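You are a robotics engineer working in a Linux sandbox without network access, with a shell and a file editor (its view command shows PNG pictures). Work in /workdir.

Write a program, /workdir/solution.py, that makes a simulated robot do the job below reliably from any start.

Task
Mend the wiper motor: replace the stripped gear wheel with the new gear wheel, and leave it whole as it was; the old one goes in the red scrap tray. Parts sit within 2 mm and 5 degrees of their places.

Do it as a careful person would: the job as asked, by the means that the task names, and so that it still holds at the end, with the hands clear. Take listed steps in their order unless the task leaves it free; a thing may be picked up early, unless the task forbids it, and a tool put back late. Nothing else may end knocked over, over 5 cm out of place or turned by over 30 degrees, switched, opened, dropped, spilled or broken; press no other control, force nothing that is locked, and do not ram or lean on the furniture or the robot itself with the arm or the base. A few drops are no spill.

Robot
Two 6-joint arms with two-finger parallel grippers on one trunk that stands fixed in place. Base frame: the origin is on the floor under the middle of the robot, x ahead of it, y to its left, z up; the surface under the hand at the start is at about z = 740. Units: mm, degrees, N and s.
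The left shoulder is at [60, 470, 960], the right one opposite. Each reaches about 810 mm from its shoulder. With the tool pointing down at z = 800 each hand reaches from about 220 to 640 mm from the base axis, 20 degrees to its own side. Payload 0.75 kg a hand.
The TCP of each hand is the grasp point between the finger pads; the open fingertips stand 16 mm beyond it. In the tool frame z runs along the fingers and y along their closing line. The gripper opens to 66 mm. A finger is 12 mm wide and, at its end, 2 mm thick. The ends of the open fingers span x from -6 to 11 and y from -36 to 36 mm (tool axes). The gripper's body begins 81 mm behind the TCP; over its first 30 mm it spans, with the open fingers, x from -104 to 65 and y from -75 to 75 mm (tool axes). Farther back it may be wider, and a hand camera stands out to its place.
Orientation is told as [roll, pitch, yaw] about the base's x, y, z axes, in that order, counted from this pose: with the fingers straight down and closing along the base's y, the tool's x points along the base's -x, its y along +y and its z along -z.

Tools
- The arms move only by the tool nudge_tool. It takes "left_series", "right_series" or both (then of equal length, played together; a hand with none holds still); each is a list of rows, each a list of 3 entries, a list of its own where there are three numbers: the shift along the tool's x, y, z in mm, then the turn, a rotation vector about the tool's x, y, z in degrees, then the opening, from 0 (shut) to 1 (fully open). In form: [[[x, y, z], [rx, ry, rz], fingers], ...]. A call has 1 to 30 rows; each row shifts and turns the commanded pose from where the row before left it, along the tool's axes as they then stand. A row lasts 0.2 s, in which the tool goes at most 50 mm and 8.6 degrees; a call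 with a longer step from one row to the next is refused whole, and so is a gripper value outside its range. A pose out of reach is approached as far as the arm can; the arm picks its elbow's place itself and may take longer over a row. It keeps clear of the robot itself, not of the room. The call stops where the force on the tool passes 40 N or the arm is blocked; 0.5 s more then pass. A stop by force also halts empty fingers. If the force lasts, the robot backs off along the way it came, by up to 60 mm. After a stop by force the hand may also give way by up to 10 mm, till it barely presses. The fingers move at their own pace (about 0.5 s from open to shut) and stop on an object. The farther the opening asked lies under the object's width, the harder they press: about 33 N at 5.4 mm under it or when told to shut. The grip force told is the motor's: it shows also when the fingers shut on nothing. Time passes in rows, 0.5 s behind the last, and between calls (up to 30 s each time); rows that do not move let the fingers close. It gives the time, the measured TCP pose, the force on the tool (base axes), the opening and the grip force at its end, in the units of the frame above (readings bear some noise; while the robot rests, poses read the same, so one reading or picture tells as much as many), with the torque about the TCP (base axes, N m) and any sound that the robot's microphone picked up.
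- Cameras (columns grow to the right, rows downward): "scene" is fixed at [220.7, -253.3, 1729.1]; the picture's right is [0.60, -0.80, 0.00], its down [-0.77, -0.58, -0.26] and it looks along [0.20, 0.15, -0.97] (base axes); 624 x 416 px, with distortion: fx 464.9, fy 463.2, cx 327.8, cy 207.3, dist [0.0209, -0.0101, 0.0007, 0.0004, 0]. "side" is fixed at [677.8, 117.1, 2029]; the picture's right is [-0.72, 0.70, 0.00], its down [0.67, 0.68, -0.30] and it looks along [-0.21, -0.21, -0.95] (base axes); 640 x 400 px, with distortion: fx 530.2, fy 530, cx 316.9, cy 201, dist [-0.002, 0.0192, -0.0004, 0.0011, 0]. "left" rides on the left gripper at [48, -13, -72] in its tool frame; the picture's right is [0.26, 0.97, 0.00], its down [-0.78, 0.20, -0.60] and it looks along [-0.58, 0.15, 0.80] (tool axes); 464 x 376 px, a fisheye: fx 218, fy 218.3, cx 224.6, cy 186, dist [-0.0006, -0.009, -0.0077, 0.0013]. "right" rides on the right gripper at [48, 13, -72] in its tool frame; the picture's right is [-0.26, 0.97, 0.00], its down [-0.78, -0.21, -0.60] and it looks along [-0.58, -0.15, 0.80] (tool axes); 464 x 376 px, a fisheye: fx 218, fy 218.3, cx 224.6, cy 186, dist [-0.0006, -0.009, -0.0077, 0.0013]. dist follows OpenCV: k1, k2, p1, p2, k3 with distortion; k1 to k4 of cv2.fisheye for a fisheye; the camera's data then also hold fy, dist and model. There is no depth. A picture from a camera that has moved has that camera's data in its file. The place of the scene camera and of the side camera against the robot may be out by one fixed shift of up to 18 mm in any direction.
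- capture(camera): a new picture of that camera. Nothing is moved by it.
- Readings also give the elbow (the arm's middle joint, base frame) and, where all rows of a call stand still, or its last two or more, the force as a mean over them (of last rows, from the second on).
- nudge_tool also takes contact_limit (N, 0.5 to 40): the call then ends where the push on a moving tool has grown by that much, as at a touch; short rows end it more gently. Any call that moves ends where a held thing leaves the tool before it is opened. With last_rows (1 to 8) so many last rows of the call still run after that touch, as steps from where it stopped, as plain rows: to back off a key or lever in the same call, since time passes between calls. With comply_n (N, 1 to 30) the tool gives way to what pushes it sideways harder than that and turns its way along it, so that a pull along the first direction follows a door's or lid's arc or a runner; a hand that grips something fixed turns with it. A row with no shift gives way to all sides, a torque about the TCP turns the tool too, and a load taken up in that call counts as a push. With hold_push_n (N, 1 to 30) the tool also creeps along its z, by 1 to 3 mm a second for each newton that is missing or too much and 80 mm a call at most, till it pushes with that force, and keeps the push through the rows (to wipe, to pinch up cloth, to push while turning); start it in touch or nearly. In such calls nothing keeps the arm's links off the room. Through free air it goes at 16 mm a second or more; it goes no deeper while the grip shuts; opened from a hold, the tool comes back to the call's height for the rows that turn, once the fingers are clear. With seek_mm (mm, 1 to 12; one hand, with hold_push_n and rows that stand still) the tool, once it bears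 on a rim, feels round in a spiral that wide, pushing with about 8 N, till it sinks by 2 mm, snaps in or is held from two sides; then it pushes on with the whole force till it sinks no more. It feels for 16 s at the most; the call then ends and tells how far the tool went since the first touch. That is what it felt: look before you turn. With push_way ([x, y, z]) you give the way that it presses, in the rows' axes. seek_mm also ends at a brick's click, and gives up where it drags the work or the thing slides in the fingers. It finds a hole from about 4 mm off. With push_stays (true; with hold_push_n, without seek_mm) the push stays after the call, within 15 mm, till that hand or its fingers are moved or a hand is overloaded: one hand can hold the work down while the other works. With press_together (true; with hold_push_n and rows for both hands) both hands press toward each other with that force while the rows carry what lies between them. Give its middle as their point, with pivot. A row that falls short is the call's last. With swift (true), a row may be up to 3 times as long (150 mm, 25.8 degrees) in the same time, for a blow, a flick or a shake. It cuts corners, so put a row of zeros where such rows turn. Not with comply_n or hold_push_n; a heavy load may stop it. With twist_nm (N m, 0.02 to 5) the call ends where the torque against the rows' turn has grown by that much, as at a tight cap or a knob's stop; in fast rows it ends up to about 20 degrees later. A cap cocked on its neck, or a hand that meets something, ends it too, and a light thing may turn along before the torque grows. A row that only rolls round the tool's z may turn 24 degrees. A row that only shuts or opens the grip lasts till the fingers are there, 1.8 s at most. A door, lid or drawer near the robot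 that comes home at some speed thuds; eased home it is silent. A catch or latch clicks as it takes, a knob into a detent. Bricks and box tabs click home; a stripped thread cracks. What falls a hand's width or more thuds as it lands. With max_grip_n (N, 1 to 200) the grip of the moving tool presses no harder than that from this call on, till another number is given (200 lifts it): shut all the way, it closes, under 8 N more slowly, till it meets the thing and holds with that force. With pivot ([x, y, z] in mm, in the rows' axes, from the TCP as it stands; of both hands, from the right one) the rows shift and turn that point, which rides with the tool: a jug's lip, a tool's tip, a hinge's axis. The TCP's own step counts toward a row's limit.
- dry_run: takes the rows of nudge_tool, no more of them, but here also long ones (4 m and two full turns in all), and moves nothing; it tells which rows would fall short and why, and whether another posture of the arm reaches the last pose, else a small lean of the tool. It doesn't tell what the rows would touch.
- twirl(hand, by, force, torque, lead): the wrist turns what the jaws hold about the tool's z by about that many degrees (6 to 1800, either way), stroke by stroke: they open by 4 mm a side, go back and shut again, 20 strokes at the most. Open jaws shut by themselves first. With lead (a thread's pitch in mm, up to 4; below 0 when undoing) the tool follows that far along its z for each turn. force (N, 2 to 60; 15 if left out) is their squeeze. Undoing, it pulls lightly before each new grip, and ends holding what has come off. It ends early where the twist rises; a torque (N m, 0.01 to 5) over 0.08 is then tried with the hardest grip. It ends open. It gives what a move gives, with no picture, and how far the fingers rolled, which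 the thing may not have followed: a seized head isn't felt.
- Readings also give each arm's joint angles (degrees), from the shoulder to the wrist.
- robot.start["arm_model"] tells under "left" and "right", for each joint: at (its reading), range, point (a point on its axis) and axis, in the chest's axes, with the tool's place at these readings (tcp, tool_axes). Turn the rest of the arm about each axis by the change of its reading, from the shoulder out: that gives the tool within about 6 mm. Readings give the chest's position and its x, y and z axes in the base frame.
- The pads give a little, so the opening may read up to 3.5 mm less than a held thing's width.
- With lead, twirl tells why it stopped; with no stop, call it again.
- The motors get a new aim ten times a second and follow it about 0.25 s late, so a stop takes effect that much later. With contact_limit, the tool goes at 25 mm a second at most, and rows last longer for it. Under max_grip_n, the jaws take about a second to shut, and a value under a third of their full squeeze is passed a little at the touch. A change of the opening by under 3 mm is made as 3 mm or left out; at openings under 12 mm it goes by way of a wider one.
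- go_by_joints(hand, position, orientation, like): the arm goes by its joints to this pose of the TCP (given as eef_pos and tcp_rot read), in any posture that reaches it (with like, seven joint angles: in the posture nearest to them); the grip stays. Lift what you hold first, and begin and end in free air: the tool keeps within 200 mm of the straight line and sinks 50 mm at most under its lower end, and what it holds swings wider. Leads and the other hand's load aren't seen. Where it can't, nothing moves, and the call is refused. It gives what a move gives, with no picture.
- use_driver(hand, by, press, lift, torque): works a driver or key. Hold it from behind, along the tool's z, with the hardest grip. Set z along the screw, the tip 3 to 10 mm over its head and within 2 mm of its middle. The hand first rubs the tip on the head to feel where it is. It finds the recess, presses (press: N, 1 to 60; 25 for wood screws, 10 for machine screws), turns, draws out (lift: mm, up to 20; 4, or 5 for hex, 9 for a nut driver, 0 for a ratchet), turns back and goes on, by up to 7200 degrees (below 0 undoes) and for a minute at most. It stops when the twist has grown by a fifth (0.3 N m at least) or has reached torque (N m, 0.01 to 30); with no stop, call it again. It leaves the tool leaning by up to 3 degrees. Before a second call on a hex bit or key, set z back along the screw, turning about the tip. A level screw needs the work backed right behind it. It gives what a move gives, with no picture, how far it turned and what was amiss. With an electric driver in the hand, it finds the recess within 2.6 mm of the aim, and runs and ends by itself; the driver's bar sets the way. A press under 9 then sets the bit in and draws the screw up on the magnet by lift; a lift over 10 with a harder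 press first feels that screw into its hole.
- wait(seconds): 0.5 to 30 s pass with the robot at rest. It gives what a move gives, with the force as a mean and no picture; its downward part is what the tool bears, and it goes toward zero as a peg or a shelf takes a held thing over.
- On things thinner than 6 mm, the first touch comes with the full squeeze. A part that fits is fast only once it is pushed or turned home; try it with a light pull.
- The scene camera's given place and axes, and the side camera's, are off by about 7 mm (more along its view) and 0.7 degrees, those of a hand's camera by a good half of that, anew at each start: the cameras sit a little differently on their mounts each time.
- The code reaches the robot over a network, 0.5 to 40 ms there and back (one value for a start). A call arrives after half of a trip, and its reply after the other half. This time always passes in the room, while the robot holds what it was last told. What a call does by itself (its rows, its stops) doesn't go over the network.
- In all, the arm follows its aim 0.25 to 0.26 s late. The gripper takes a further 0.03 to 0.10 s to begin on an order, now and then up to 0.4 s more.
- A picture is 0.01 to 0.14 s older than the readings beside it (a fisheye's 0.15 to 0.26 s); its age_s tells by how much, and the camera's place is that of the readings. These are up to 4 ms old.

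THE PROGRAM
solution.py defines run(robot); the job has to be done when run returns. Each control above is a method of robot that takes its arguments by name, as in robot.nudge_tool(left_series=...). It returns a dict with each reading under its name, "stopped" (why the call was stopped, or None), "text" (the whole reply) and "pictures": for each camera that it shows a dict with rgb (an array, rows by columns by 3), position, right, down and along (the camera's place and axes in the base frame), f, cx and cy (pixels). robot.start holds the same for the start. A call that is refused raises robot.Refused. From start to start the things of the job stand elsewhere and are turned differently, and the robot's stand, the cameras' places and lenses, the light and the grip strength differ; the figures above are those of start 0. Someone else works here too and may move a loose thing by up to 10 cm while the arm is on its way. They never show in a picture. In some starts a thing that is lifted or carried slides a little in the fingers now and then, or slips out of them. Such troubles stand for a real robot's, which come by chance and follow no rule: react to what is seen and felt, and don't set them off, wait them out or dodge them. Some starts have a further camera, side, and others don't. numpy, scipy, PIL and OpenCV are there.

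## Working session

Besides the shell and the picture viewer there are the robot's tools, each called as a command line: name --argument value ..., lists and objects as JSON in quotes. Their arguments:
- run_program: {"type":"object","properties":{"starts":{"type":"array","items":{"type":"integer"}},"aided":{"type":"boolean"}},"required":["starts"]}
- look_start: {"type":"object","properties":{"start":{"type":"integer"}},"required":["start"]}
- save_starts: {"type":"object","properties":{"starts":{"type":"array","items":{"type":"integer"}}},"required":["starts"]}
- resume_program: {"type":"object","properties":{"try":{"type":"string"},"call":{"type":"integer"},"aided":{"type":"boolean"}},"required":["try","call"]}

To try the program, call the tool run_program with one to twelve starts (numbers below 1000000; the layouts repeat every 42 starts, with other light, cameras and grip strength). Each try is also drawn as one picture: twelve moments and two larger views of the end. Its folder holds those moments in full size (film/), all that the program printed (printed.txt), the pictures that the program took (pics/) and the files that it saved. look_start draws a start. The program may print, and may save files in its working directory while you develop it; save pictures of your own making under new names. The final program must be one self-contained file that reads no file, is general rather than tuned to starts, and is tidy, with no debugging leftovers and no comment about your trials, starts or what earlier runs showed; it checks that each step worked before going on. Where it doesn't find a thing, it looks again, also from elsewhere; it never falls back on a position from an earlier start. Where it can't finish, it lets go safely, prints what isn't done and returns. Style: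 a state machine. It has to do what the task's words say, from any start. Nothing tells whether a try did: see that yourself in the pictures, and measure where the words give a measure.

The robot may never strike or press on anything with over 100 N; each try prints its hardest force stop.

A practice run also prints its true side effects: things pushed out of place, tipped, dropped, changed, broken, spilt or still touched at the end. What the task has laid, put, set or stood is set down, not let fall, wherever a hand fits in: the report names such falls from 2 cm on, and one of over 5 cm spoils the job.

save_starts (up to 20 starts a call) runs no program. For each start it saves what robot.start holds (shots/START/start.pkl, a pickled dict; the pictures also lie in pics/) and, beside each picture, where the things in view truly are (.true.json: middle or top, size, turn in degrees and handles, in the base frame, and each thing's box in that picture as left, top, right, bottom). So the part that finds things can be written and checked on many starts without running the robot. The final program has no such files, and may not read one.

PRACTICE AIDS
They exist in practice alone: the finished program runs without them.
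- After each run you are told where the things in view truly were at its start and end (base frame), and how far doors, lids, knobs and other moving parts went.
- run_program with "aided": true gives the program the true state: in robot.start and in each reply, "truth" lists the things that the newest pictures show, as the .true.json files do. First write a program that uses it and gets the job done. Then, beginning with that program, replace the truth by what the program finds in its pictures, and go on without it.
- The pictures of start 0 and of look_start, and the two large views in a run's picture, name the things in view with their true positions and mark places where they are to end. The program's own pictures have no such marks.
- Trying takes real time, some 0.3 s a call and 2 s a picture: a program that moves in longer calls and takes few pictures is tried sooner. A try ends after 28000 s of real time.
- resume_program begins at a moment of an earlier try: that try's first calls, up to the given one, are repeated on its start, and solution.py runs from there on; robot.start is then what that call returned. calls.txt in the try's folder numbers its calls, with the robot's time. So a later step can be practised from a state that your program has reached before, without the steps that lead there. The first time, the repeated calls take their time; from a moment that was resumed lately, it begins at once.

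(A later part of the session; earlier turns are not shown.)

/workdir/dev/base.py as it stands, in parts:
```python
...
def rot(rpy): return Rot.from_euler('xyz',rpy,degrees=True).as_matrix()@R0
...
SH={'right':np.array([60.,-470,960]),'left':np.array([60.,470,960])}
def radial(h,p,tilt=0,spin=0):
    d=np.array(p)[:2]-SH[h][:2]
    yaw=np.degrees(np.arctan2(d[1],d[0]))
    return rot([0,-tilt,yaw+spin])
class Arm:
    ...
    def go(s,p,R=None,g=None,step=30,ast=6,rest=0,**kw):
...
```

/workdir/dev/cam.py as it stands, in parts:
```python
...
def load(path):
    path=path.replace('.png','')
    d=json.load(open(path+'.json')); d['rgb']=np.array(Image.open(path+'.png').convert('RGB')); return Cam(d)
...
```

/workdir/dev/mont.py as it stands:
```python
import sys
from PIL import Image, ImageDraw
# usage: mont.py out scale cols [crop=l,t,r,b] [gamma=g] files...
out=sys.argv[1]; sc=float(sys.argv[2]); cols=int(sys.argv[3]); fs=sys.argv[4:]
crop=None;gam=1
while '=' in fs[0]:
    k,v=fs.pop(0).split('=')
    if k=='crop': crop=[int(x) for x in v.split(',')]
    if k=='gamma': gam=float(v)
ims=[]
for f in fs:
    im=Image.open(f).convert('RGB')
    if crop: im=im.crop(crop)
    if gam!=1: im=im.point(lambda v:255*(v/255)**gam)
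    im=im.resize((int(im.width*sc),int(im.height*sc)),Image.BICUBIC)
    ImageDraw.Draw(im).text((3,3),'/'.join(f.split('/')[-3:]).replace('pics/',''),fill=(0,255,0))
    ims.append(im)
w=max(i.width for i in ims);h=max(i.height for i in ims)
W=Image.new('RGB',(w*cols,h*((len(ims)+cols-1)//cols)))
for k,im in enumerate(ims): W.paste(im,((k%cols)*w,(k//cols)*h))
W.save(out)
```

```bash
cd /workdir; d=runs/005_start0/pics; python3 dev/mont.py dev/a.png 1.4 3 gamma=0.7 $d/0{05,07,09,12,16,18,21,27,30}_right.png; python3 dev/mont.py dev/b.png 2 2 gamma=0.7 $d/03{2,4}_right.png $d/038_left.png; python3 dev/mont.py dev/c.png 4 2 gamma=0.7 crop=240,110,440,300 $d/035_scene.png $d/036_side.png
```

```text
(no output)
```

View /workdir/dev/a.png

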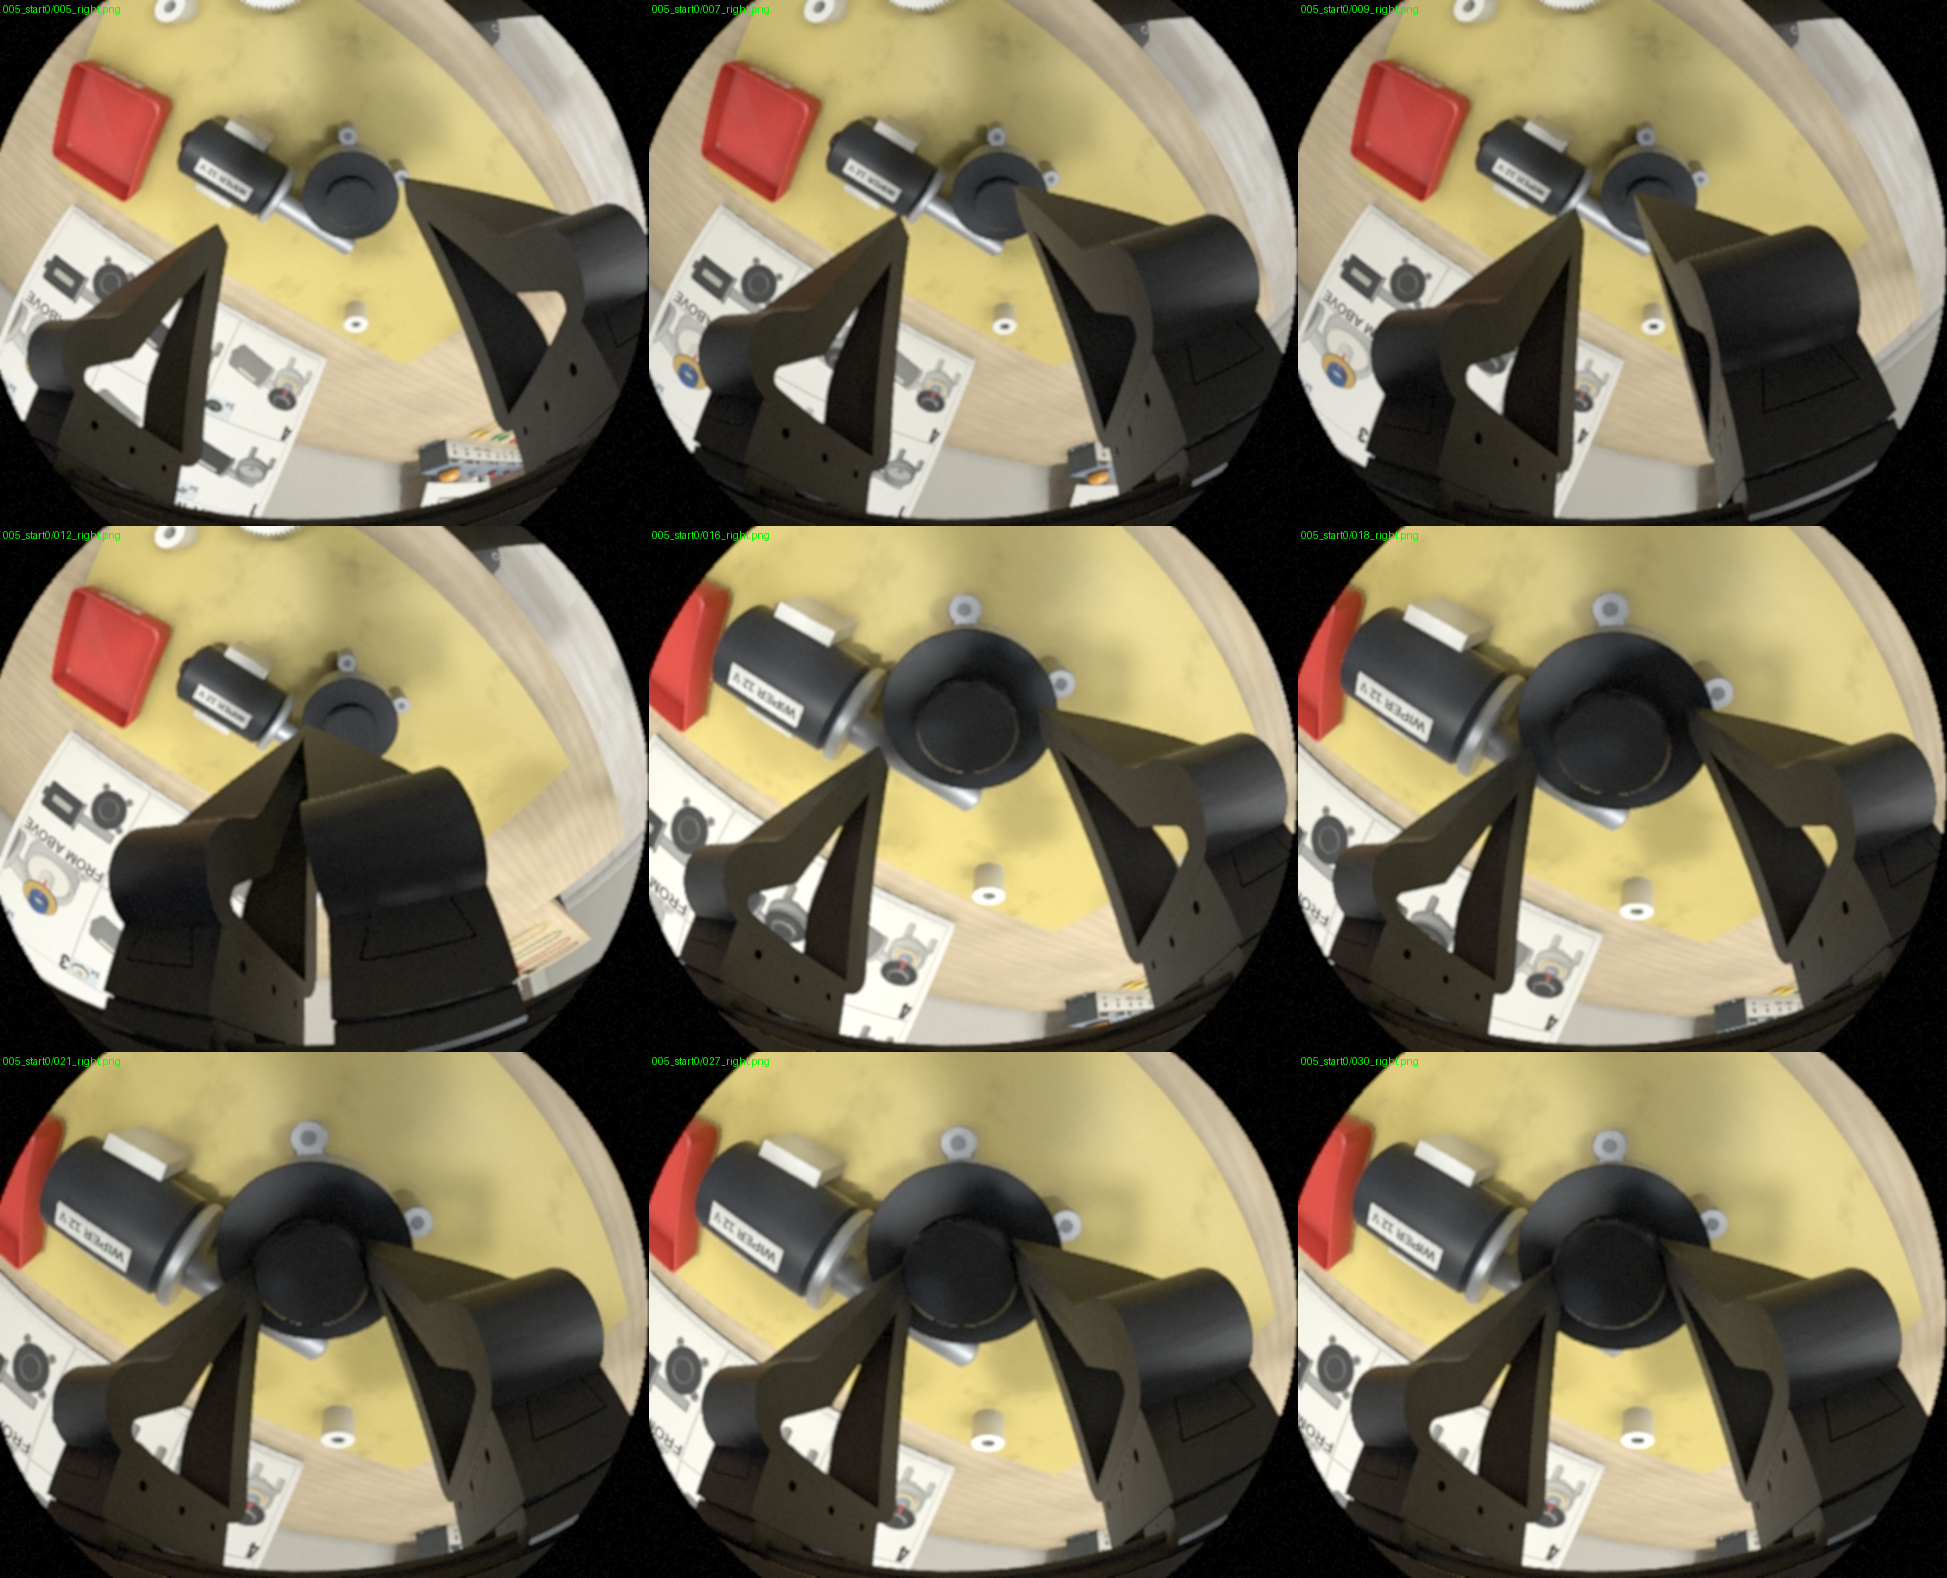

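View /workdir/dev/b.png

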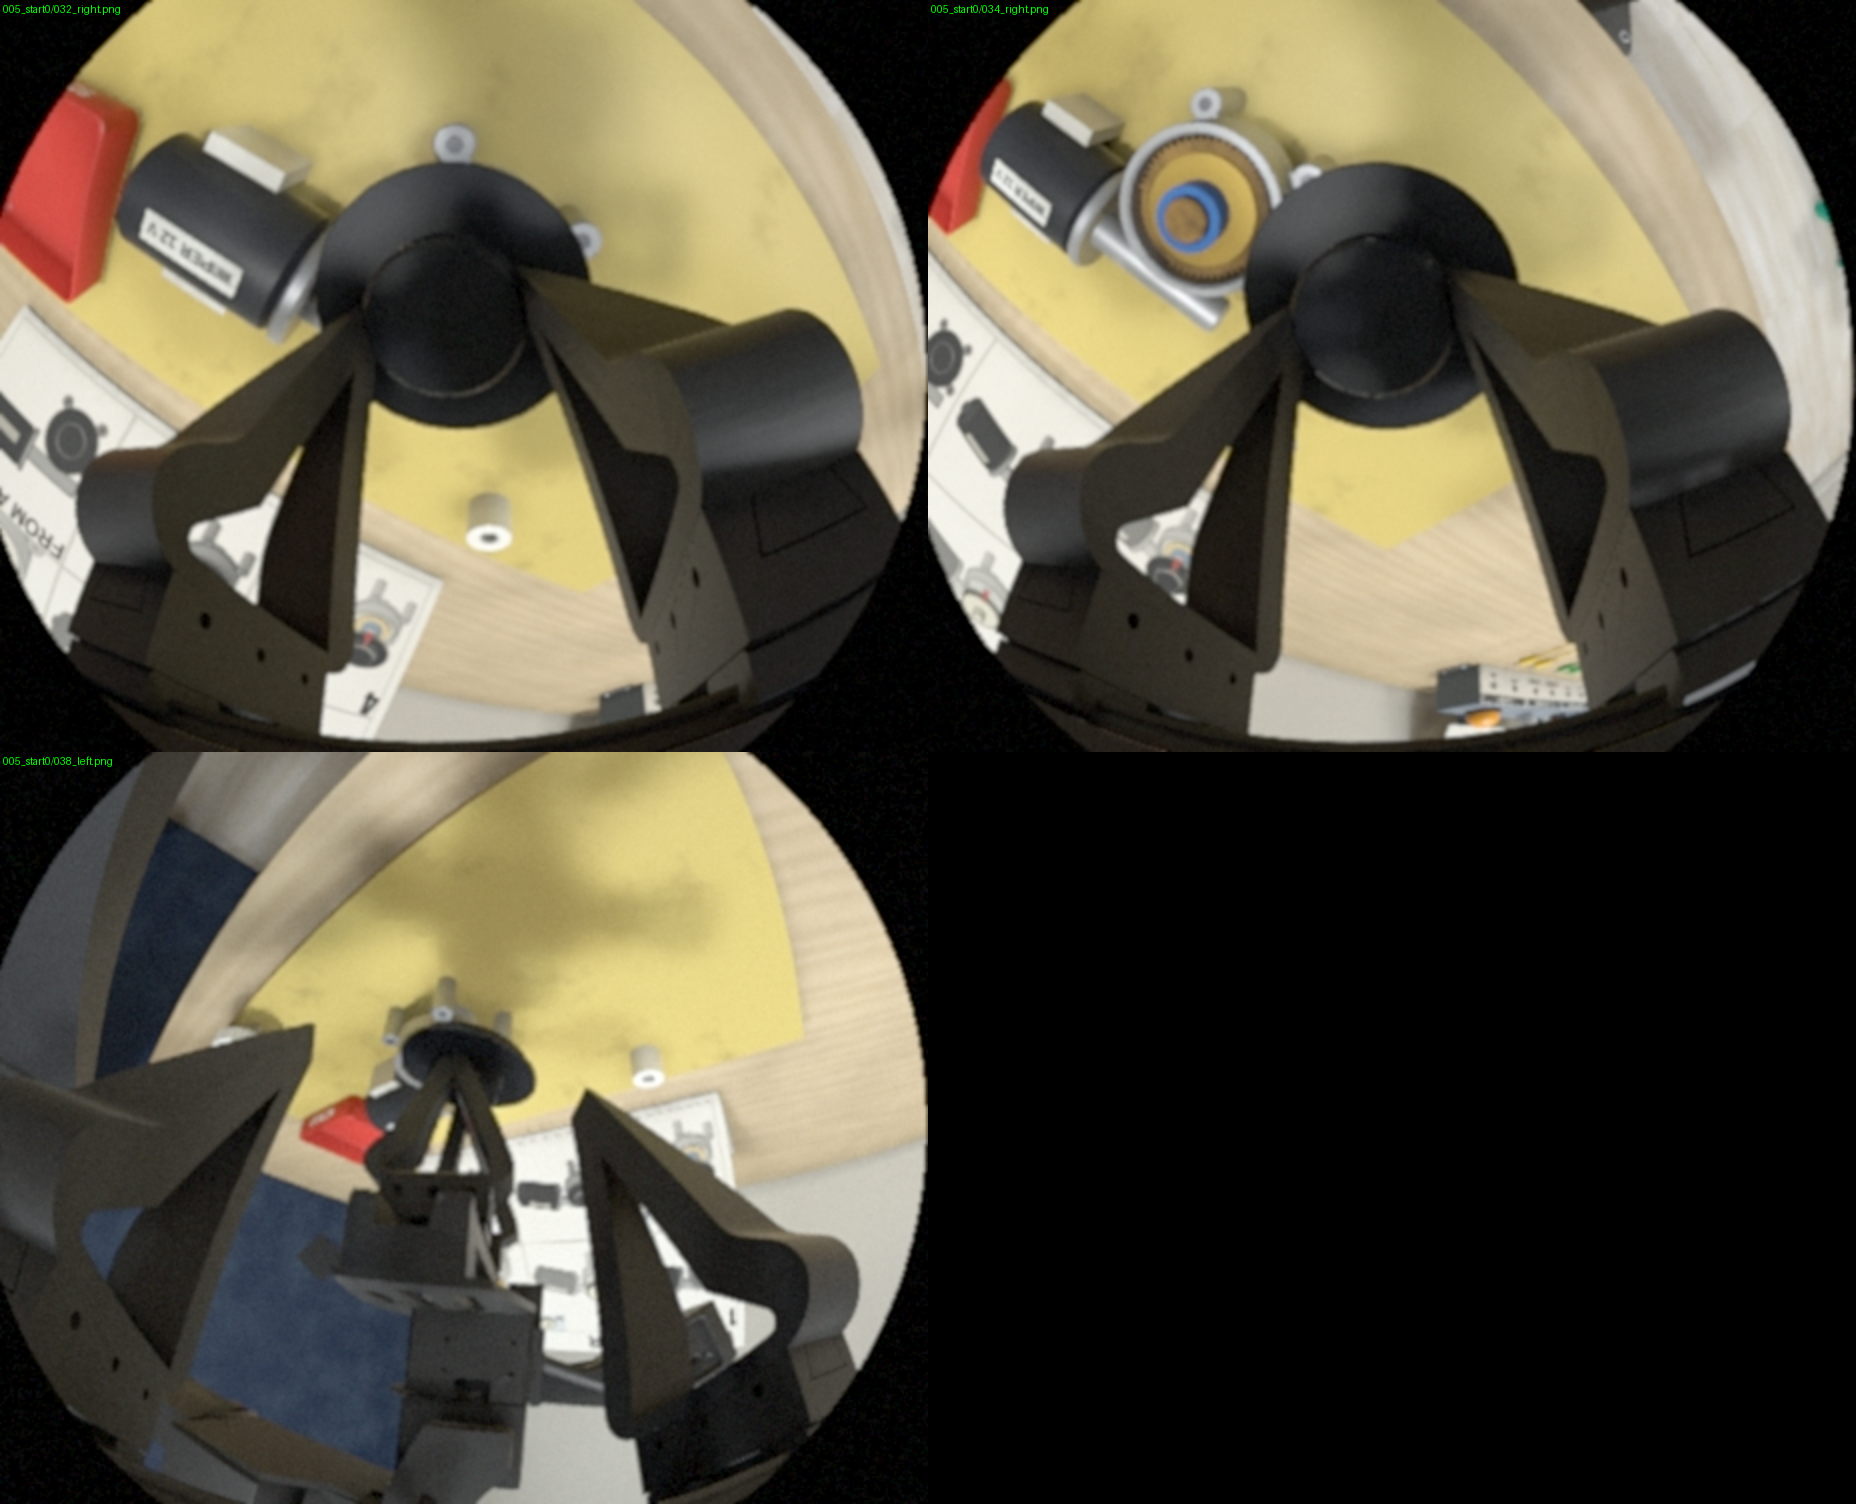

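```bash
cd /workdir; cat dev/base.py > solution.py; cat >> solution.py <<'E'
def run(robot):
    L=Arm(robot,'left'); A=Arm(robot,'right')
    L.go([250,300,1050])
    log=[]
    def rec(tag):
        r=A.r; log.append(dict(tag=tag,cp=A.cp.copy(),cR=A.cR.copy(),**{k:v for k,v in r.items() if k.startswith('right') or k=='time'}))
    for c,t in [(np.array([427,-41,880.]),15),(np.array([327,-141,880.]),0)]:
        R=radial('right',c,t)
        A.go(c+[0,0,30],R,rest=2); A.go(c,rest=2); rec('start')
        rad=c-SH['right']; rad[2]=0; rad/=np.linalg.norm(rad); tan=np.cross([0,0,1],rad)
        for name,d,st,n in [('z',np.array([0,0,1.]),3,12),('r',rad,1.5,8),('t',tan,1.5,8)]:
            for sgn in (1,-1):
                for i in range(n):
                    A.go(A.cp+d*st*sgn); rec(name)
                for i in range(2):
                    A.r=robot.wait(seconds=2); rec('wait')
        for name,ax in [('rx',[1,0,0]),('ry',[0,1,0]),('rz',[0,0,1])]:
            for sgn in (1,-1):
                for i in range(5):
                    A.go(A.cp,A.cR@Rot.from_rotvec(np.array(ax)*0.4*sgn,degrees=True).as_matrix()); rec(name)
    pickle.dump((log,robot.start['arm_model']),open('log.pkl','wb'))
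    A.go([500,-200,950],rot([0,-10,0]),rest=2); robot.capture(camera='right')
    A.go([600,-190,950],rot([0,-25,0]),rest=2); robot.capture(camera='right')
    A.go([610,-100,950],rot([0,-25,0]),rest=2); robot.capture(camera='right')
E
```

```text
(no output)
```

run_program --starts '[0]'

```text
start 0: the program ran to its end; ended at 198 s after 207 calls; force stops 0; side effects: none; picture: runs/006_start0/film.png
truly, at the start (base frame, mm): new gear wheel middle [321.0, -183.0, 779.0], turned -94.0 degrees; gear case cover middle [427.0, -41.0, 805.0], turned -90.0 degrees; scrap top [507.0, -265.0, 756.0], turned -90.0 degrees; red scrap tray middle [507.0, -265.0, 767.0], turned -90.0 degrees; wiper motor middle [442.0, -87.0, 778.0], turned -90.0 degrees; yellow work board middle [452.0, -60.0, 761.0], turned -90.0 degrees
truly, at the end (base frame, mm): new gear wheel middle [321.0, -183.0, 779.0], turned -94.0 degrees; gear case cover middle [427.0, -41.0, 805.0], turned -90.0 degrees; scrap top [507.0, -265.0, 756.0], turned -90.0 degrees; wiper motor leaflet middle [751.0, -102.0, 873.0], turned -93.0 degrees; wiper motor middle [442.0, -87.0, 778.0], turned -90.0 degrees; red scrap tray middle [507.0, -265.0, 767.0], turned -90.0 degrees; yellow work board middle [452.0, -60.0, 761.0], turned -90.0 degrees
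```

```bash
cd /workdir; cat > dev/kin.py <<'E'
import numpy as np
from scipy.spatial.transform import Rotation as Rot
IDX=[0,1,3,4,5,6]
class Kin:
    def __init__(s,m,chest=(0,0,960)):
        s.q0=np.array(m['at'])[IDX]; s.pt=np.array(m['point'])[IDX]+chest; s.ax=np.array(m['axis'])[IDX]; s.ax/=np.linalg.norm(s.ax,axis=1,keepdims=True)
        s.p0=np.array(m['tcp'])+chest; U,_,V=np.linalg.svd(np.array(m['tool_axes']).T); s.R0=U@V
    def fk(s,q):
        R=np.eye(3);t=np.zeros(3);ax=[];pt=[]
        for a,c,d in zip(s.ax,s.pt,np.radians(q-s.q0)):
            ax.append(R@a);pt.append(R@c+t)
            Q=Rot.from_rotvec(a*d).as_matrix(); t=t+R@(c-Q@c); R=R@Q
        p=R@s.p0+t; ax=np.array(ax)
        J=np.vstack([np.radians(np.cross(ax,p-np.array(pt))).T,ax.T])
        return p,R@s.R0,J
    def ik(s,p,R,q):
        q=np.array(q,float)
        for _ in range(20):
            pp,RR,J=s.fk(q); e=np.r_[p-pp,Rot.from_matrix(R@RR.T).as_rotvec(degrees=True)]
            d=np.linalg.solve(J,e); q+=d/max(1,abs(d).max()/10)
            if abs(d).max()<1e-4: break
        return q
E
cat > dev/t2.py <<'E'
import sys; sys.path.insert(0,'dev')
from base import *; from kin import *
np.set_printoptions(suppress=True,linewidth=200,precision=2,floatmode='fixed')
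log,am=pickle.load(open('runs/006_start0/log.pkl','rb')); K=Kin(am['right'])
for l in log[:104]:
    q=np.array(l['right_joint angles'])[IDX]; p=np.array(l['right_eef_pos']); R=rot(l['right_tcp_rot'])
    qm=K.ik(p,R,q); qc=K.ik(l['cp'],l['cR'],q); J=K.fk(qm)[2]
    tau=(J[:3]*57.3/1000).T@l['right_contact_force']+J[3:].T@l['right_wrist_torque']
    print(f"{l['tag']:5}",' '.join(f'{v:6.2f}' for v in qm),'|',' '.join(f'{v:5.2f}' for v in qc-qm),'|',' '.join(f'{v:5.2f}' for v in tau),'|',' '.join(f'{v:5.1f}' for v in l['cp']-p))
print(q,qm)
E
python3 dev/t2.py; python3 dev/mont.py dev/a.png 2 2 $(ls runs/006_start0/pics/*_right.png | tail -3)
```

```text
start  49.38  37.07  69.52  -0.23  58.36   0.06 |  0.08 -0.29  1.49  0.23 -1.11 -0.10 | -0.16 -1.02 -0.80 -0.06 -0.16 -0.01 |  -3.2  -1.5  -5.0
z      49.37  37.12  69.46  -0.19  58.46  -0.07 |  0.09 -0.54  1.30  0.19 -0.76  0.03 |  0.38 -0.77 -0.37  0.07 -0.04 -0.04 |  -3.1  -1.4  -1.7
z      49.38  37.17  69.73  -0.31  58.65   0.00 |  0.08 -0.77  0.77  0.31 -0.50 -0.04 | -0.44 -0.42 -0.99 -0.10 -0.59  0.03 |  -2.0   0.3   3.5
z      49.40  37.12  69.95  -0.44  58.78   0.09 |  0.06 -0.91  0.30  0.44 -0.18 -0.12 |  0.04  0.62  0.73  0.07  0.30  0.04 |  -1.2   1.5   7.4
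z      49.39  37.05  70.07  -0.44  58.92   0.08 |  0.07 -1.03 -0.10  0.44  0.13 -0.12 | -0.21  0.16 -0.19 -0.06 -0.27 -0.02 |  -0.6   2.3  10.6
z      49.41  37.09  69.94  -0.44  59.52   0.09 |  0.05 -1.25 -0.24  0.44 -0.01 -0.12 |  0.11  0.82  1.12  0.05  0.53  0.01 |   0.4   3.3  13.7
z      49.43  37.04  69.57  -0.44  59.93   0.11 |  0.03 -1.37 -0.16  0.44  0.03 -0.15 |  0.66  1.16  1.17  0.20  0.43 -0.01 |   0.3   2.8  14.4
z      49.38  37.08  69.14  -0.43  60.42   0.05 |  0.08 -1.58 -0.02  0.43  0.01 -0.09 | -0.65  1.20  0.92 -0.15  0.23  0.02 |  -0.3   2.8  15.7
z      49.40  37.04  69.11  -0.43  60.89   0.06 |  0.06 -1.71 -0.30  0.43  0.00 -0.10 | -0.12  0.62  0.78 -0.01  0.33  0.01 |   0.7   3.8  18.5
z      49.40  37.08  68.80  -0.43  61.37   0.06 |  0.06 -1.90 -0.29  0.43 -0.01 -0.10 | -0.71  1.41  0.86 -0.22  0.09 -0.00 |   0.8   3.9  20.4
z      49.39  37.01  68.50  -0.43  61.74   0.05 |  0.07 -1.99 -0.30  0.43  0.10 -0.09 |  0.11  1.67  0.93  0.09  0.01  0.02 |   0.6   3.7  21.3
z      49.39  36.97  68.24  -0.42  62.13   0.04 |  0.07 -2.10 -0.37  0.42  0.17 -0.08 | -0.21  1.05  0.91 -0.03  0.25  0.03 |   0.6   3.8  22.7
z      49.40  36.99  67.86  -0.43  62.69   0.06 |  0.06 -2.27 -0.32  0.43  0.09 -0.10 |  0.35  1.19  0.79  0.14  0.12 -0.00 |   0.8   3.8  24.1
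wait   49.42  36.92  67.67  -0.43  62.86   0.07 |  0.04 -2.19 -0.13  0.43 -0.07 -0.11 |  0.34  1.12  0.62  0.16  0.01  0.02 |   0.6   3.4  22.4
wait   49.44  36.79  67.69  -0.43  62.77   0.09 |  0.02 -2.07 -0.15  0.43  0.02 -0.13 | -0.34  1.15  0.58 -0.08 -0.03  0.02 |   0.5   3.0  21.2
z      49.44  36.81  67.60  -0.43  62.74   0.10 |  0.02 -1.94  0.27  0.43 -0.44 -0.13 | -0.24 -0.17 -1.58 -0.02 -1.18  0.01 |   0.2   2.6  17.8
z      49.43  36.76  67.69  -0.43  62.30   0.09 |  0.03 -1.74  0.51  0.43 -0.47 -0.13 |  0.17 -0.20 -1.33  0.08 -0.95  0.01 |  -0.6   1.8  14.5
z      49.43  36.81  67.98  -0.43  61.76   0.09 |  0.03 -1.64  0.53  0.43 -0.40 -0.13 | -0.17 -0.71 -1.82 -0.02 -1.14  0.00 |  -0.9   1.5  13.3
z      49.45  36.74  68.47  -0.44  61.23   0.12 |  0.01 -1.41  0.35  0.44 -0.34 -0.16 |  0.21 -0.35 -1.42  0.08 -0.97  0.00 |  -0.4   1.7  12.1
z      49.47  36.73  68.62  -0.45  60.89   0.14 | -0.01 -1.23  0.49  0.45 -0.46 -0.18 |  0.18 -0.38 -1.10  0.09 -0.67  0.02 |  -0.6   1.3   9.6
z      49.47  36.70  69.05  -0.42  60.29   0.04 | -0.01 -1.03  0.36  0.42 -0.33 -0.08 |  0.08 -0.56 -1.20  0.07 -0.68  0.04 |  -0.5   1.2   8.3
z      49.46  36.67  69.28  -0.42  59.79   0.03 |  0.00 -0.83  0.41  0.42 -0.28 -0.07 | -0.74 -0.67 -1.21 -0.23 -0.65 -0.02 |  -1.0   0.8   6.0
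z      49.50  36.69  69.73  -0.44  59.32   0.08 | -0.04 -0.67  0.25  0.44 -0.27 -0.12 |  0.41 -0.51 -1.29  0.16 -0.78  0.01 |  -0.3   1.0   5.4
z      49.49  36.76  69.76  -0.43  59.02   0.07 | -0.03 -0.56  0.48  0.43 -0.43 -0.11 |  0.46 -0.12 -0.84  0.19 -0.54  0.04 |  -0.9   0.5   3.0
z      49.48  36.67  69.97  -0.43  58.50   0.07 | -0.02 -0.28  0.53  0.43 -0.36 -0.10 |  0.03 -0.47 -0.65 -0.00 -0.27  0.00 |  -1.5  -0.1  -0.1
z      49.48  36.78  70.14  -0.43  58.03   0.07 | -0.02 -0.19  0.62  0.43 -0.33 -0.11 | -0.11 -0.72 -0.82 -0.01 -0.32  0.03 |  -1.9  -0.6  -1.5
z      49.49  36.75  70.32  -0.44  57.68   0.08 | -0.03  0.03  0.70  0.44 -0.42 -0.12 | -0.13 -0.67 -0.52  0.00 -0.08  0.03 |  -2.1  -0.9  -4.0
wait   49.49  36.71  70.54  -0.44  57.60   0.08 | -0.03  0.07  0.47  0.44 -0.34 -0.12 | -0.36 -1.37 -0.87 -0.12 -0.12 -0.01 |  -1.6  -0.3  -3.2
wait   49.49  36.80  70.49  -0.44  57.65   0.09 | -0.04 -0.02  0.52  0.44 -0.40 -0.13 | -0.21 -0.44 -0.12 -0.08  0.13 -0.01 |  -1.5  -0.3  -2.5
r      49.49  36.80  70.54  -0.44  57.61   0.08 | -0.03  0.29 -0.08  0.44 -0.11 -0.12 | -0.01 -0.34  0.15 -0.00  0.28 -0.01 |  -0.5   0.9  -2.3
r      49.45  37.17  70.22  -0.43  57.76   0.04 |  0.01  0.24 -0.33  0.43 -0.00 -0.08 |  0.48  0.96  1.90  0.18  1.09  0.02 |  -0.1   1.9  -0.4
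r      49.48  37.45  69.71  -0.43  57.98   0.07 | -0.02  0.27 -0.39  0.43  0.02 -0.11 | -0.36  0.44  1.71 -0.11  1.15 -0.01 |   0.1   1.8  -0.4
r      49.48  37.55  69.45  -0.43  58.04   0.07 | -0.02  0.49 -0.71  0.43  0.22 -0.11 | -0.22  0.74  1.77 -0.09  1.05 -0.05 |   0.5   2.3  -0.9
r      49.49  37.86  68.88  -0.43  58.30   0.08 | -0.03  0.49 -0.71  0.43  0.22 -0.12 |  0.01  0.35  1.66  0.03  1.13 -0.00 |   0.6   2.2  -0.9
r      49.49  38.49  67.83  -0.43  58.82   0.08 | -0.03  0.19 -0.24  0.43 -0.04 -0.11 |  0.36  0.80  1.84  0.11  1.13 -0.01 |  -0.0   1.4  -0.4
r      49.50  38.67  67.48  -0.43  58.99   0.08 | -0.04  0.33 -0.49  0.43  0.06 -0.12 | -0.15  0.92  2.09 -0.02  1.29  0.01 |   0.4   1.9  -0.5
r      49.49  39.07  66.90  -0.43  59.17   0.07 | -0.03  0.26 -0.50  0.43  0.14 -0.11 |  0.10  0.59  1.68  0.04  1.10  0.00 |   0.3   1.8   0.2
wait   49.49  39.19  66.67  -0.43  59.29   0.07 | -0.03  0.15 -0.27  0.43  0.02 -0.11 | -0.26  0.13  1.34 -0.04  0.99  0.03 |  -0.1   1.4   0.1
wait   49.50  39.20  66.67  -0.43  59.28   0.09 | -0.04  0.14 -0.28  0.43  0.04 -0.12 | -0.01  0.52  1.30  0.06  0.82  0.02 |   0.0   1.3   0.2
r      49.50  39.19  66.71  -0.43  59.25   0.08 | -0.04 -0.18  0.28  0.43 -0.20 -0.12 | -0.12 -0.91 -0.90 -0.02 -0.32  0.00 |  -1.0   0.3   0.3
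r      49.52  39.21  67.07  -0.44  59.17   0.10 | -0.06 -0.53  0.52  0.44 -0.39 -0.14 |  0.01 -0.56 -1.02  0.04 -0.55  0.05 |  -0.8   0.1   2.6
r      49.49  39.21  67.54  -0.43  59.00   0.07 | -0.03 -0.85  0.63  0.43 -0.48 -0.11 |  0.07 -0.86 -1.35  0.02 -0.70  0.01 |  -0.9   0.5   5.2
r      49.49  39.20  68.16  -0.43  58.68   0.07 | -0.03 -1.16  0.58  0.43 -0.42 -0.11 |  0.59 -0.24 -1.02  0.21 -0.66  0.02 |  -0.6   0.9   8.5
r      49.48  39.13  68.40  -0.43  58.51   0.07 | -0.02 -1.41  0.92  0.43 -0.50 -0.11 |  0.38 -0.36 -1.49  0.12 -1.01 -0.02 |  -1.3   0.1   9.1
r      49.51  39.14  69.37  -0.45  58.03   0.11 | -0.05 -1.74  0.52  0.45 -0.28 -0.15 | -0.47 -0.09 -1.28 -0.15 -0.94  0.03 |   0.1   1.3  14.4
r      49.49  39.15  69.92  -0.44  57.77   0.08 | -0.03 -2.06  0.53  0.44 -0.27 -0.12 | -0.07 -0.23 -1.62  0.03 -1.12  0.04 |   0.2   1.7  17.5
r      49.52  39.01  70.61  -0.45  57.53   0.12 | -0.06 -2.23  0.40  0.45 -0.27 -0.16 |  0.21  0.22 -1.57  0.09 -1.25 -0.00 |   1.0   2.3  19.8
wait   49.52  38.88  70.77  -0.45  57.50   0.12 | -0.06 -2.09  0.24  0.45 -0.24 -0.16 |  0.16 -0.04 -1.43  0.01 -1.04 -0.02 |   1.3   2.7  19.4
wait   49.51  38.90  70.68  -0.45  57.57   0.10 | -0.05 -2.11  0.34  0.45 -0.32 -0.14 |  0.23  0.25 -1.28  0.11 -1.06  0.06 |   1.1   2.6  19.1
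t      49.56  38.89  70.65  -0.49  57.61   0.28 |  0.06 -2.11  0.36  0.44 -0.36 -0.13 | -0.25  0.09 -0.77 -0.05 -0.57  0.01 |   0.3   3.3  18.9
t      49.64  38.76  70.84  -0.51  57.45   0.37 |  0.15 -1.97  0.16  0.41 -0.19 -0.03 | -0.66  0.71 -0.40 -0.18 -0.56 -0.00 |  -0.2   4.0  18.6
t      49.86  38.79  70.78  -0.57  57.48   0.61 |  0.10 -2.00  0.22  0.41 -0.22 -0.08 | -0.46 -0.05 -1.33 -0.12 -0.96  0.00 |   0.1   3.5  18.6
t      50.03  38.75  70.79  -0.61  57.51   0.80 |  0.10 -1.96  0.21  0.41 -0.25 -0.08 |  0.58  0.25 -1.27  0.20 -1.06  0.02 |   0.1   3.6  18.3
t      50.17  38.78  70.76  -0.65  57.51   0.96 |  0.13 -1.99  0.23  0.39 -0.25 -0.05 | -0.05  1.04  0.15  0.04 -0.28  0.01 |  -0.1   3.7  18.4
t      50.34  38.69  70.79  -0.72  57.58   1.26 |  0.12 -1.89  0.19  0.41 -0.31 -0.16 | -0.09  1.01  0.19  0.02 -0.28  0.02 |   0.1   3.9  17.7
t      50.54  38.69  70.77  -0.78  57.49   1.48 |  0.09 -1.89  0.20  0.42 -0.22 -0.19 | -0.25  0.80  0.26 -0.05 -0.15  0.01 |   0.0   3.4  17.6
t      50.65  38.67  70.77  -0.81  57.51   1.61 |  0.15 -1.86  0.18  0.40 -0.23 -0.13 | -0.34  0.37 -1.02 -0.06 -0.88  0.02 |  -0.3   3.8  17.4
wait   50.66  38.62  70.76  -0.78  57.58   1.51 |  0.14 -1.81  0.20  0.37 -0.30 -0.03 |  0.17  0.47 -0.52  0.07 -0.58  0.01 |  -0.1   3.7  16.9
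wait   50.73  38.50  70.88  -0.80  57.48   1.58 |  0.07 -1.69  0.08  0.39 -0.20 -0.11 | -0.13  0.16 -0.72  0.00 -0.60  0.03 |   0.4   3.4  16.3
t      50.73  38.49  70.87  -0.80  57.49   1.58 | -0.10 -1.69  0.10  0.44 -0.22 -0.30 | -0.21 -0.06 -0.59 -0.07 -0.44 -0.02 |   1.5   2.4  16.2
t      50.60  38.48  70.89  -0.77  57.48   1.44 | -0.13 -1.68  0.09  0.46 -0.22 -0.34 |  0.12  0.22 -0.59  0.03 -0.54  0.00 |   1.8   2.3  16.2
t      50.52  38.50  70.80  -0.87  57.56   1.42 | -0.22 -1.71  0.19  0.61 -0.30 -0.51 | -0.04  0.96 -0.28 -0.03 -0.57  0.01 |   2.0   1.8  15.9
t      50.31  38.48  70.84  -0.81  57.54   1.18 | -0.18 -1.69  0.16  0.60 -0.28 -0.46 |  0.47  1.14  0.60  0.07 -0.01 -0.05 |   1.7   2.1  15.9
t      50.18  38.42  70.92  -0.78  57.41   1.03 | -0.21 -1.63  0.08  0.62 -0.16 -0.50 |  0.24  0.45 -0.63  0.09 -0.65  0.01 |   1.9   1.8  15.7
t      49.96  38.39  70.98  -0.69  57.38   0.68 | -0.17 -1.60  0.03  0.59 -0.13 -0.34 | -0.09 -0.43 -1.15 -0.03 -0.75  0.03 |   1.7   2.2  15.7
t      49.80  38.39  70.89  -0.65  57.47   0.50 | -0.18 -1.61  0.12  0.60 -0.21 -0.35 | -0.15  0.10 -0.76 -0.08 -0.61 -0.02 |   1.7   2.0  15.3
t      49.69  38.40  70.86  -0.62  57.49   0.38 | -0.23 -1.61  0.15  0.62 -0.24 -0.42 | -0.50  0.33 -0.51 -0.17 -0.49 -0.03 |   2.0   1.6  15.2
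wait   49.67  38.37  70.81  -0.61  57.57   0.35 | -0.21 -1.59  0.20  0.61 -0.32 -0.39 |  0.15 -0.06 -0.40  0.04 -0.27  0.02 |   1.8   1.7  14.7
wait   49.64  38.33  70.81  -0.60  57.50   0.31 | -0.18 -1.55  0.20  0.60 -0.25 -0.35 |  0.06 -0.02 -0.60 -0.01 -0.47 -0.01 |   1.4   1.7  14.3
rx     49.64  38.32  70.80  -0.60  57.53   0.31 | -0.02 -1.53  0.21  0.08 -0.28  0.08 | -0.15  0.16 -0.30 -0.04 -0.31  0.04 |   1.4   1.7  14.1
rx     49.65  38.29  70.81  -1.14  57.55   0.42 |  0.13 -1.51  0.20  0.09 -0.29  0.41 | -0.13  1.09  0.80  0.02  0.14  0.02 |   0.3   2.7  13.9
rx     49.77  38.20  70.97  -1.88  57.41   1.34 |  0.15 -1.41  0.04  0.31 -0.13 -0.07 | -0.25  0.14 -0.50 -0.06 -0.43 -0.01 |  -0.3   3.4  13.7
rx     49.92  38.20  70.92  -2.40  57.46   1.75 |  0.16 -1.41  0.07  0.30 -0.17 -0.06 |  0.15  0.23 -0.60  0.02 -0.55 -0.04 |  -0.4   3.4  13.5
rx     49.95  38.19  70.92  -2.49  57.47   1.74 |  0.29 -1.39  0.07 -0.12 -0.17  0.39 |  0.11  0.49 -0.13  0.04 -0.26 -0.03 |  -0.4   3.4  13.4
rx     49.95  38.19  70.91  -2.49  57.49   1.74 |  0.13 -1.39  0.09  0.40 -0.20 -0.04 |  0.31  0.41 -0.10  0.12 -0.25 -0.00 |  -0.4   3.4  13.3
rx     49.96  38.16  70.90  -2.08  57.52   1.71 | -0.03 -1.37  0.11  0.51 -0.25 -0.45 | -0.11  1.05  0.71 -0.02  0.12  0.01 |   0.6   2.6  13.0
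rx     49.92  38.16  70.86  -1.95  57.55   1.61 | -0.15 -1.38  0.14  0.90 -0.29 -0.78 |  0.41  0.30 -0.08  0.08 -0.22 -0.02 |   0.6   2.5  12.9
rx     49.81  38.21  70.78  -1.19  57.66   0.60 | -0.20 -1.43  0.23  0.66 -0.41 -0.21 | -0.17  0.59  0.87 -0.05  0.41 -0.01 |   1.5   1.8  13.0
rx     49.71  38.22  70.79  -0.83  57.34   0.42 | -0.25 -1.43  0.22  0.83 -0.09 -0.46 |  0.18 -0.31 -1.59  0.01 -1.08 -0.02 |   0.9   1.0  12.9
ry     49.67  38.10  70.86  -0.67  58.08   0.19 | -0.21 -1.07 -0.38  0.67 -0.15 -0.23 | -0.06  0.55  1.04 -0.05  0.56 -0.04 |   2.7   3.0  12.8
ry     49.67  38.11  70.79  -0.67  58.15   0.19 | -0.21 -0.81 -0.84  0.67  0.46 -0.22 | -0.42  0.94  1.15 -0.14  0.50  0.01 |   2.6   2.9  12.5
ry     49.67  38.17  69.37  -0.54  59.60   0.10 | -0.21 -0.61  0.03  0.54 -0.32 -0.14 |  0.32  0.61  1.02  0.09  0.56  0.01 |   1.5   1.1   6.1
ry     49.66  38.12  69.48  -0.54  59.44   0.10 | -0.20 -0.29 -0.63  0.54  0.52 -0.14 | -0.35  0.40  0.47 -0.16  0.20 -0.01 |   1.4   1.1   6.1
ry     49.49  38.16  68.83  -0.27  60.36  -0.22 | -0.03 -0.06 -0.52  0.27  0.28  0.18 |  0.18  0.92  1.83  0.03  1.04  0.02 |   0.7   1.6   3.4
ry     49.49  38.17  68.79  -0.29  60.39  -0.11 | -0.03 -0.34  0.06  0.29 -0.42  0.07 | -0.18 -0.01  0.61 -0.10  0.42 -0.03 |   0.6   1.6   3.3
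ry     49.53  38.18  68.87  -0.30  59.70  -0.06 | -0.07 -0.62  0.53  0.30 -0.42  0.02 |  0.14 -0.57 -1.25  0.08 -0.71  0.01 |  -0.4  -0.1   3.3
ry     49.52  38.14  69.00  -0.30  59.51  -0.07 | -0.06 -0.84  0.95  0.30 -0.91  0.03 |  0.24 -0.59 -1.06  0.06 -0.54  0.01 |  -0.5  -0.1   3.5
ry     49.51  38.16  69.74  -0.30  58.54  -0.08 | -0.05 -1.13  0.74  0.30 -0.61  0.04 |  0.12 -0.76 -1.48  0.01 -0.83 -0.01 |  -0.3   0.3   7.3
ry     49.51  38.16  70.30  -0.30  57.99  -0.07 | -0.05 -1.38  0.72  0.30 -0.74  0.04 |  0.09 -0.48 -1.33 -0.01 -0.80 -0.02 |   0.3   1.0  10.0
rz     49.49  38.17  70.50  -0.26  57.98   0.18 | -0.03 -1.39  0.51  0.26 -0.72  0.18 | -0.17 -0.51 -1.50  0.01 -0.94  0.03 |   0.9   1.8  11.3
rz     49.48  38.13  70.69  -0.37  57.53   0.62 | -0.02 -1.34  0.32  0.37 -0.28  0.14 |  0.36 -0.20 -1.45  0.10 -1.00 -0.01 |   0.2   1.6  11.6
rz     49.49  38.11  70.71  -0.36  57.52   1.01 | -0.03 -1.33  0.30  0.37 -0.27  0.15 | -0.65 -0.02 -0.49 -0.13 -0.42  0.02 |   0.3   1.6  11.6
rz     49.48  38.11  70.71  -0.36  57.52   1.40 | -0.02 -1.33  0.30  0.36 -0.27  0.16 | -0.02  0.00 -0.75  0.02 -0.62  0.02 |   0.3   1.6  11.6
rz     49.47  38.09  70.74  -0.35  57.52   1.77 | -0.02 -1.31  0.28  0.35 -0.27  0.19 | -0.16  0.24 -0.43 -0.04 -0.46  0.02 |   0.3   1.7  11.5
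rz     49.48  38.07  70.75  -0.35  57.53   1.78 | -0.02 -1.29  0.26  0.35 -0.27 -0.22 |  0.27  0.15 -0.63  0.12 -0.61  0.02 |   0.4   1.7  11.4
rz     49.47  38.06  70.78  -0.24  57.51   1.32 | -0.01 -1.28  0.24  0.24 -0.26 -0.16 | -0.09 -0.18 -1.01 -0.11 -0.77 -0.05 |   0.6   1.6  11.4
rz     49.51  38.12  70.62  -0.22  57.70   0.86 | -0.05 -1.34  0.39  0.22 -0.45 -0.10 |  0.45  0.44  0.21  0.09 -0.04 -0.03 |   0.9   1.3  11.3
rz     49.47  38.08  70.70  -0.34  57.77   0.49 | -0.01 -1.30  0.31  0.34 -0.51 -0.13 |  0.53  0.03 -0.07  0.16 -0.02  0.01 |   0.7   2.2  11.4
rz     49.47  38.03  70.72  -0.32  57.59   0.00 | -0.01 -1.25  0.29  0.32 -0.34 -0.04 | -0.39 -0.20 -0.85 -0.17 -0.57 -0.03 |   0.4   1.7  10.9
start  50.79  19.79  97.34  -0.45  62.32   0.15 |  0.16  0.36  0.63  0.45 -0.39 -0.19 | -0.66 -0.69 -0.36 -0.32  0.17 -0.03 |  -3.8  -0.6  -5.6
z      50.83  19.80  97.36  -0.45  62.38   0.20 |  0.11  0.08  0.38  0.45  0.04 -0.23 |  0.13 -0.07 -0.22 -0.01 -0.21 -0.03 |  -3.3  -0.5  -2.4
z      50.82  19.82  97.31  -0.45  62.82   0.18 |  0.13 -0.19  0.20  0.45  0.09 -0.22 |  0.23 -0.09 -0.21  0.08 -0.18 -0.04 |  -2.6   0.5   0.5
z      50.84  19.78  97.40  -0.45  63.27   0.19 |  0.11 -0.41 -0.13  0.45  0.13 -0.23 | -0.21  0.09  0.35 -0.12  0.14 -0.01 |  -1.2   2.0   3.6
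z      50.81  19.81  97.33  -0.45  63.71   0.17 |  0.13 -0.69 -0.30  0.45  0.19 -0.21 | -0.28  0.41  0.29 -0.15 -0.03 -0.01 |  -0.6   3.0   6.5
[50.80 19.80 97.30 -0.50 63.70  0.20] [50.81 19.81 97.33 -0.45 63.71  0.17]
```

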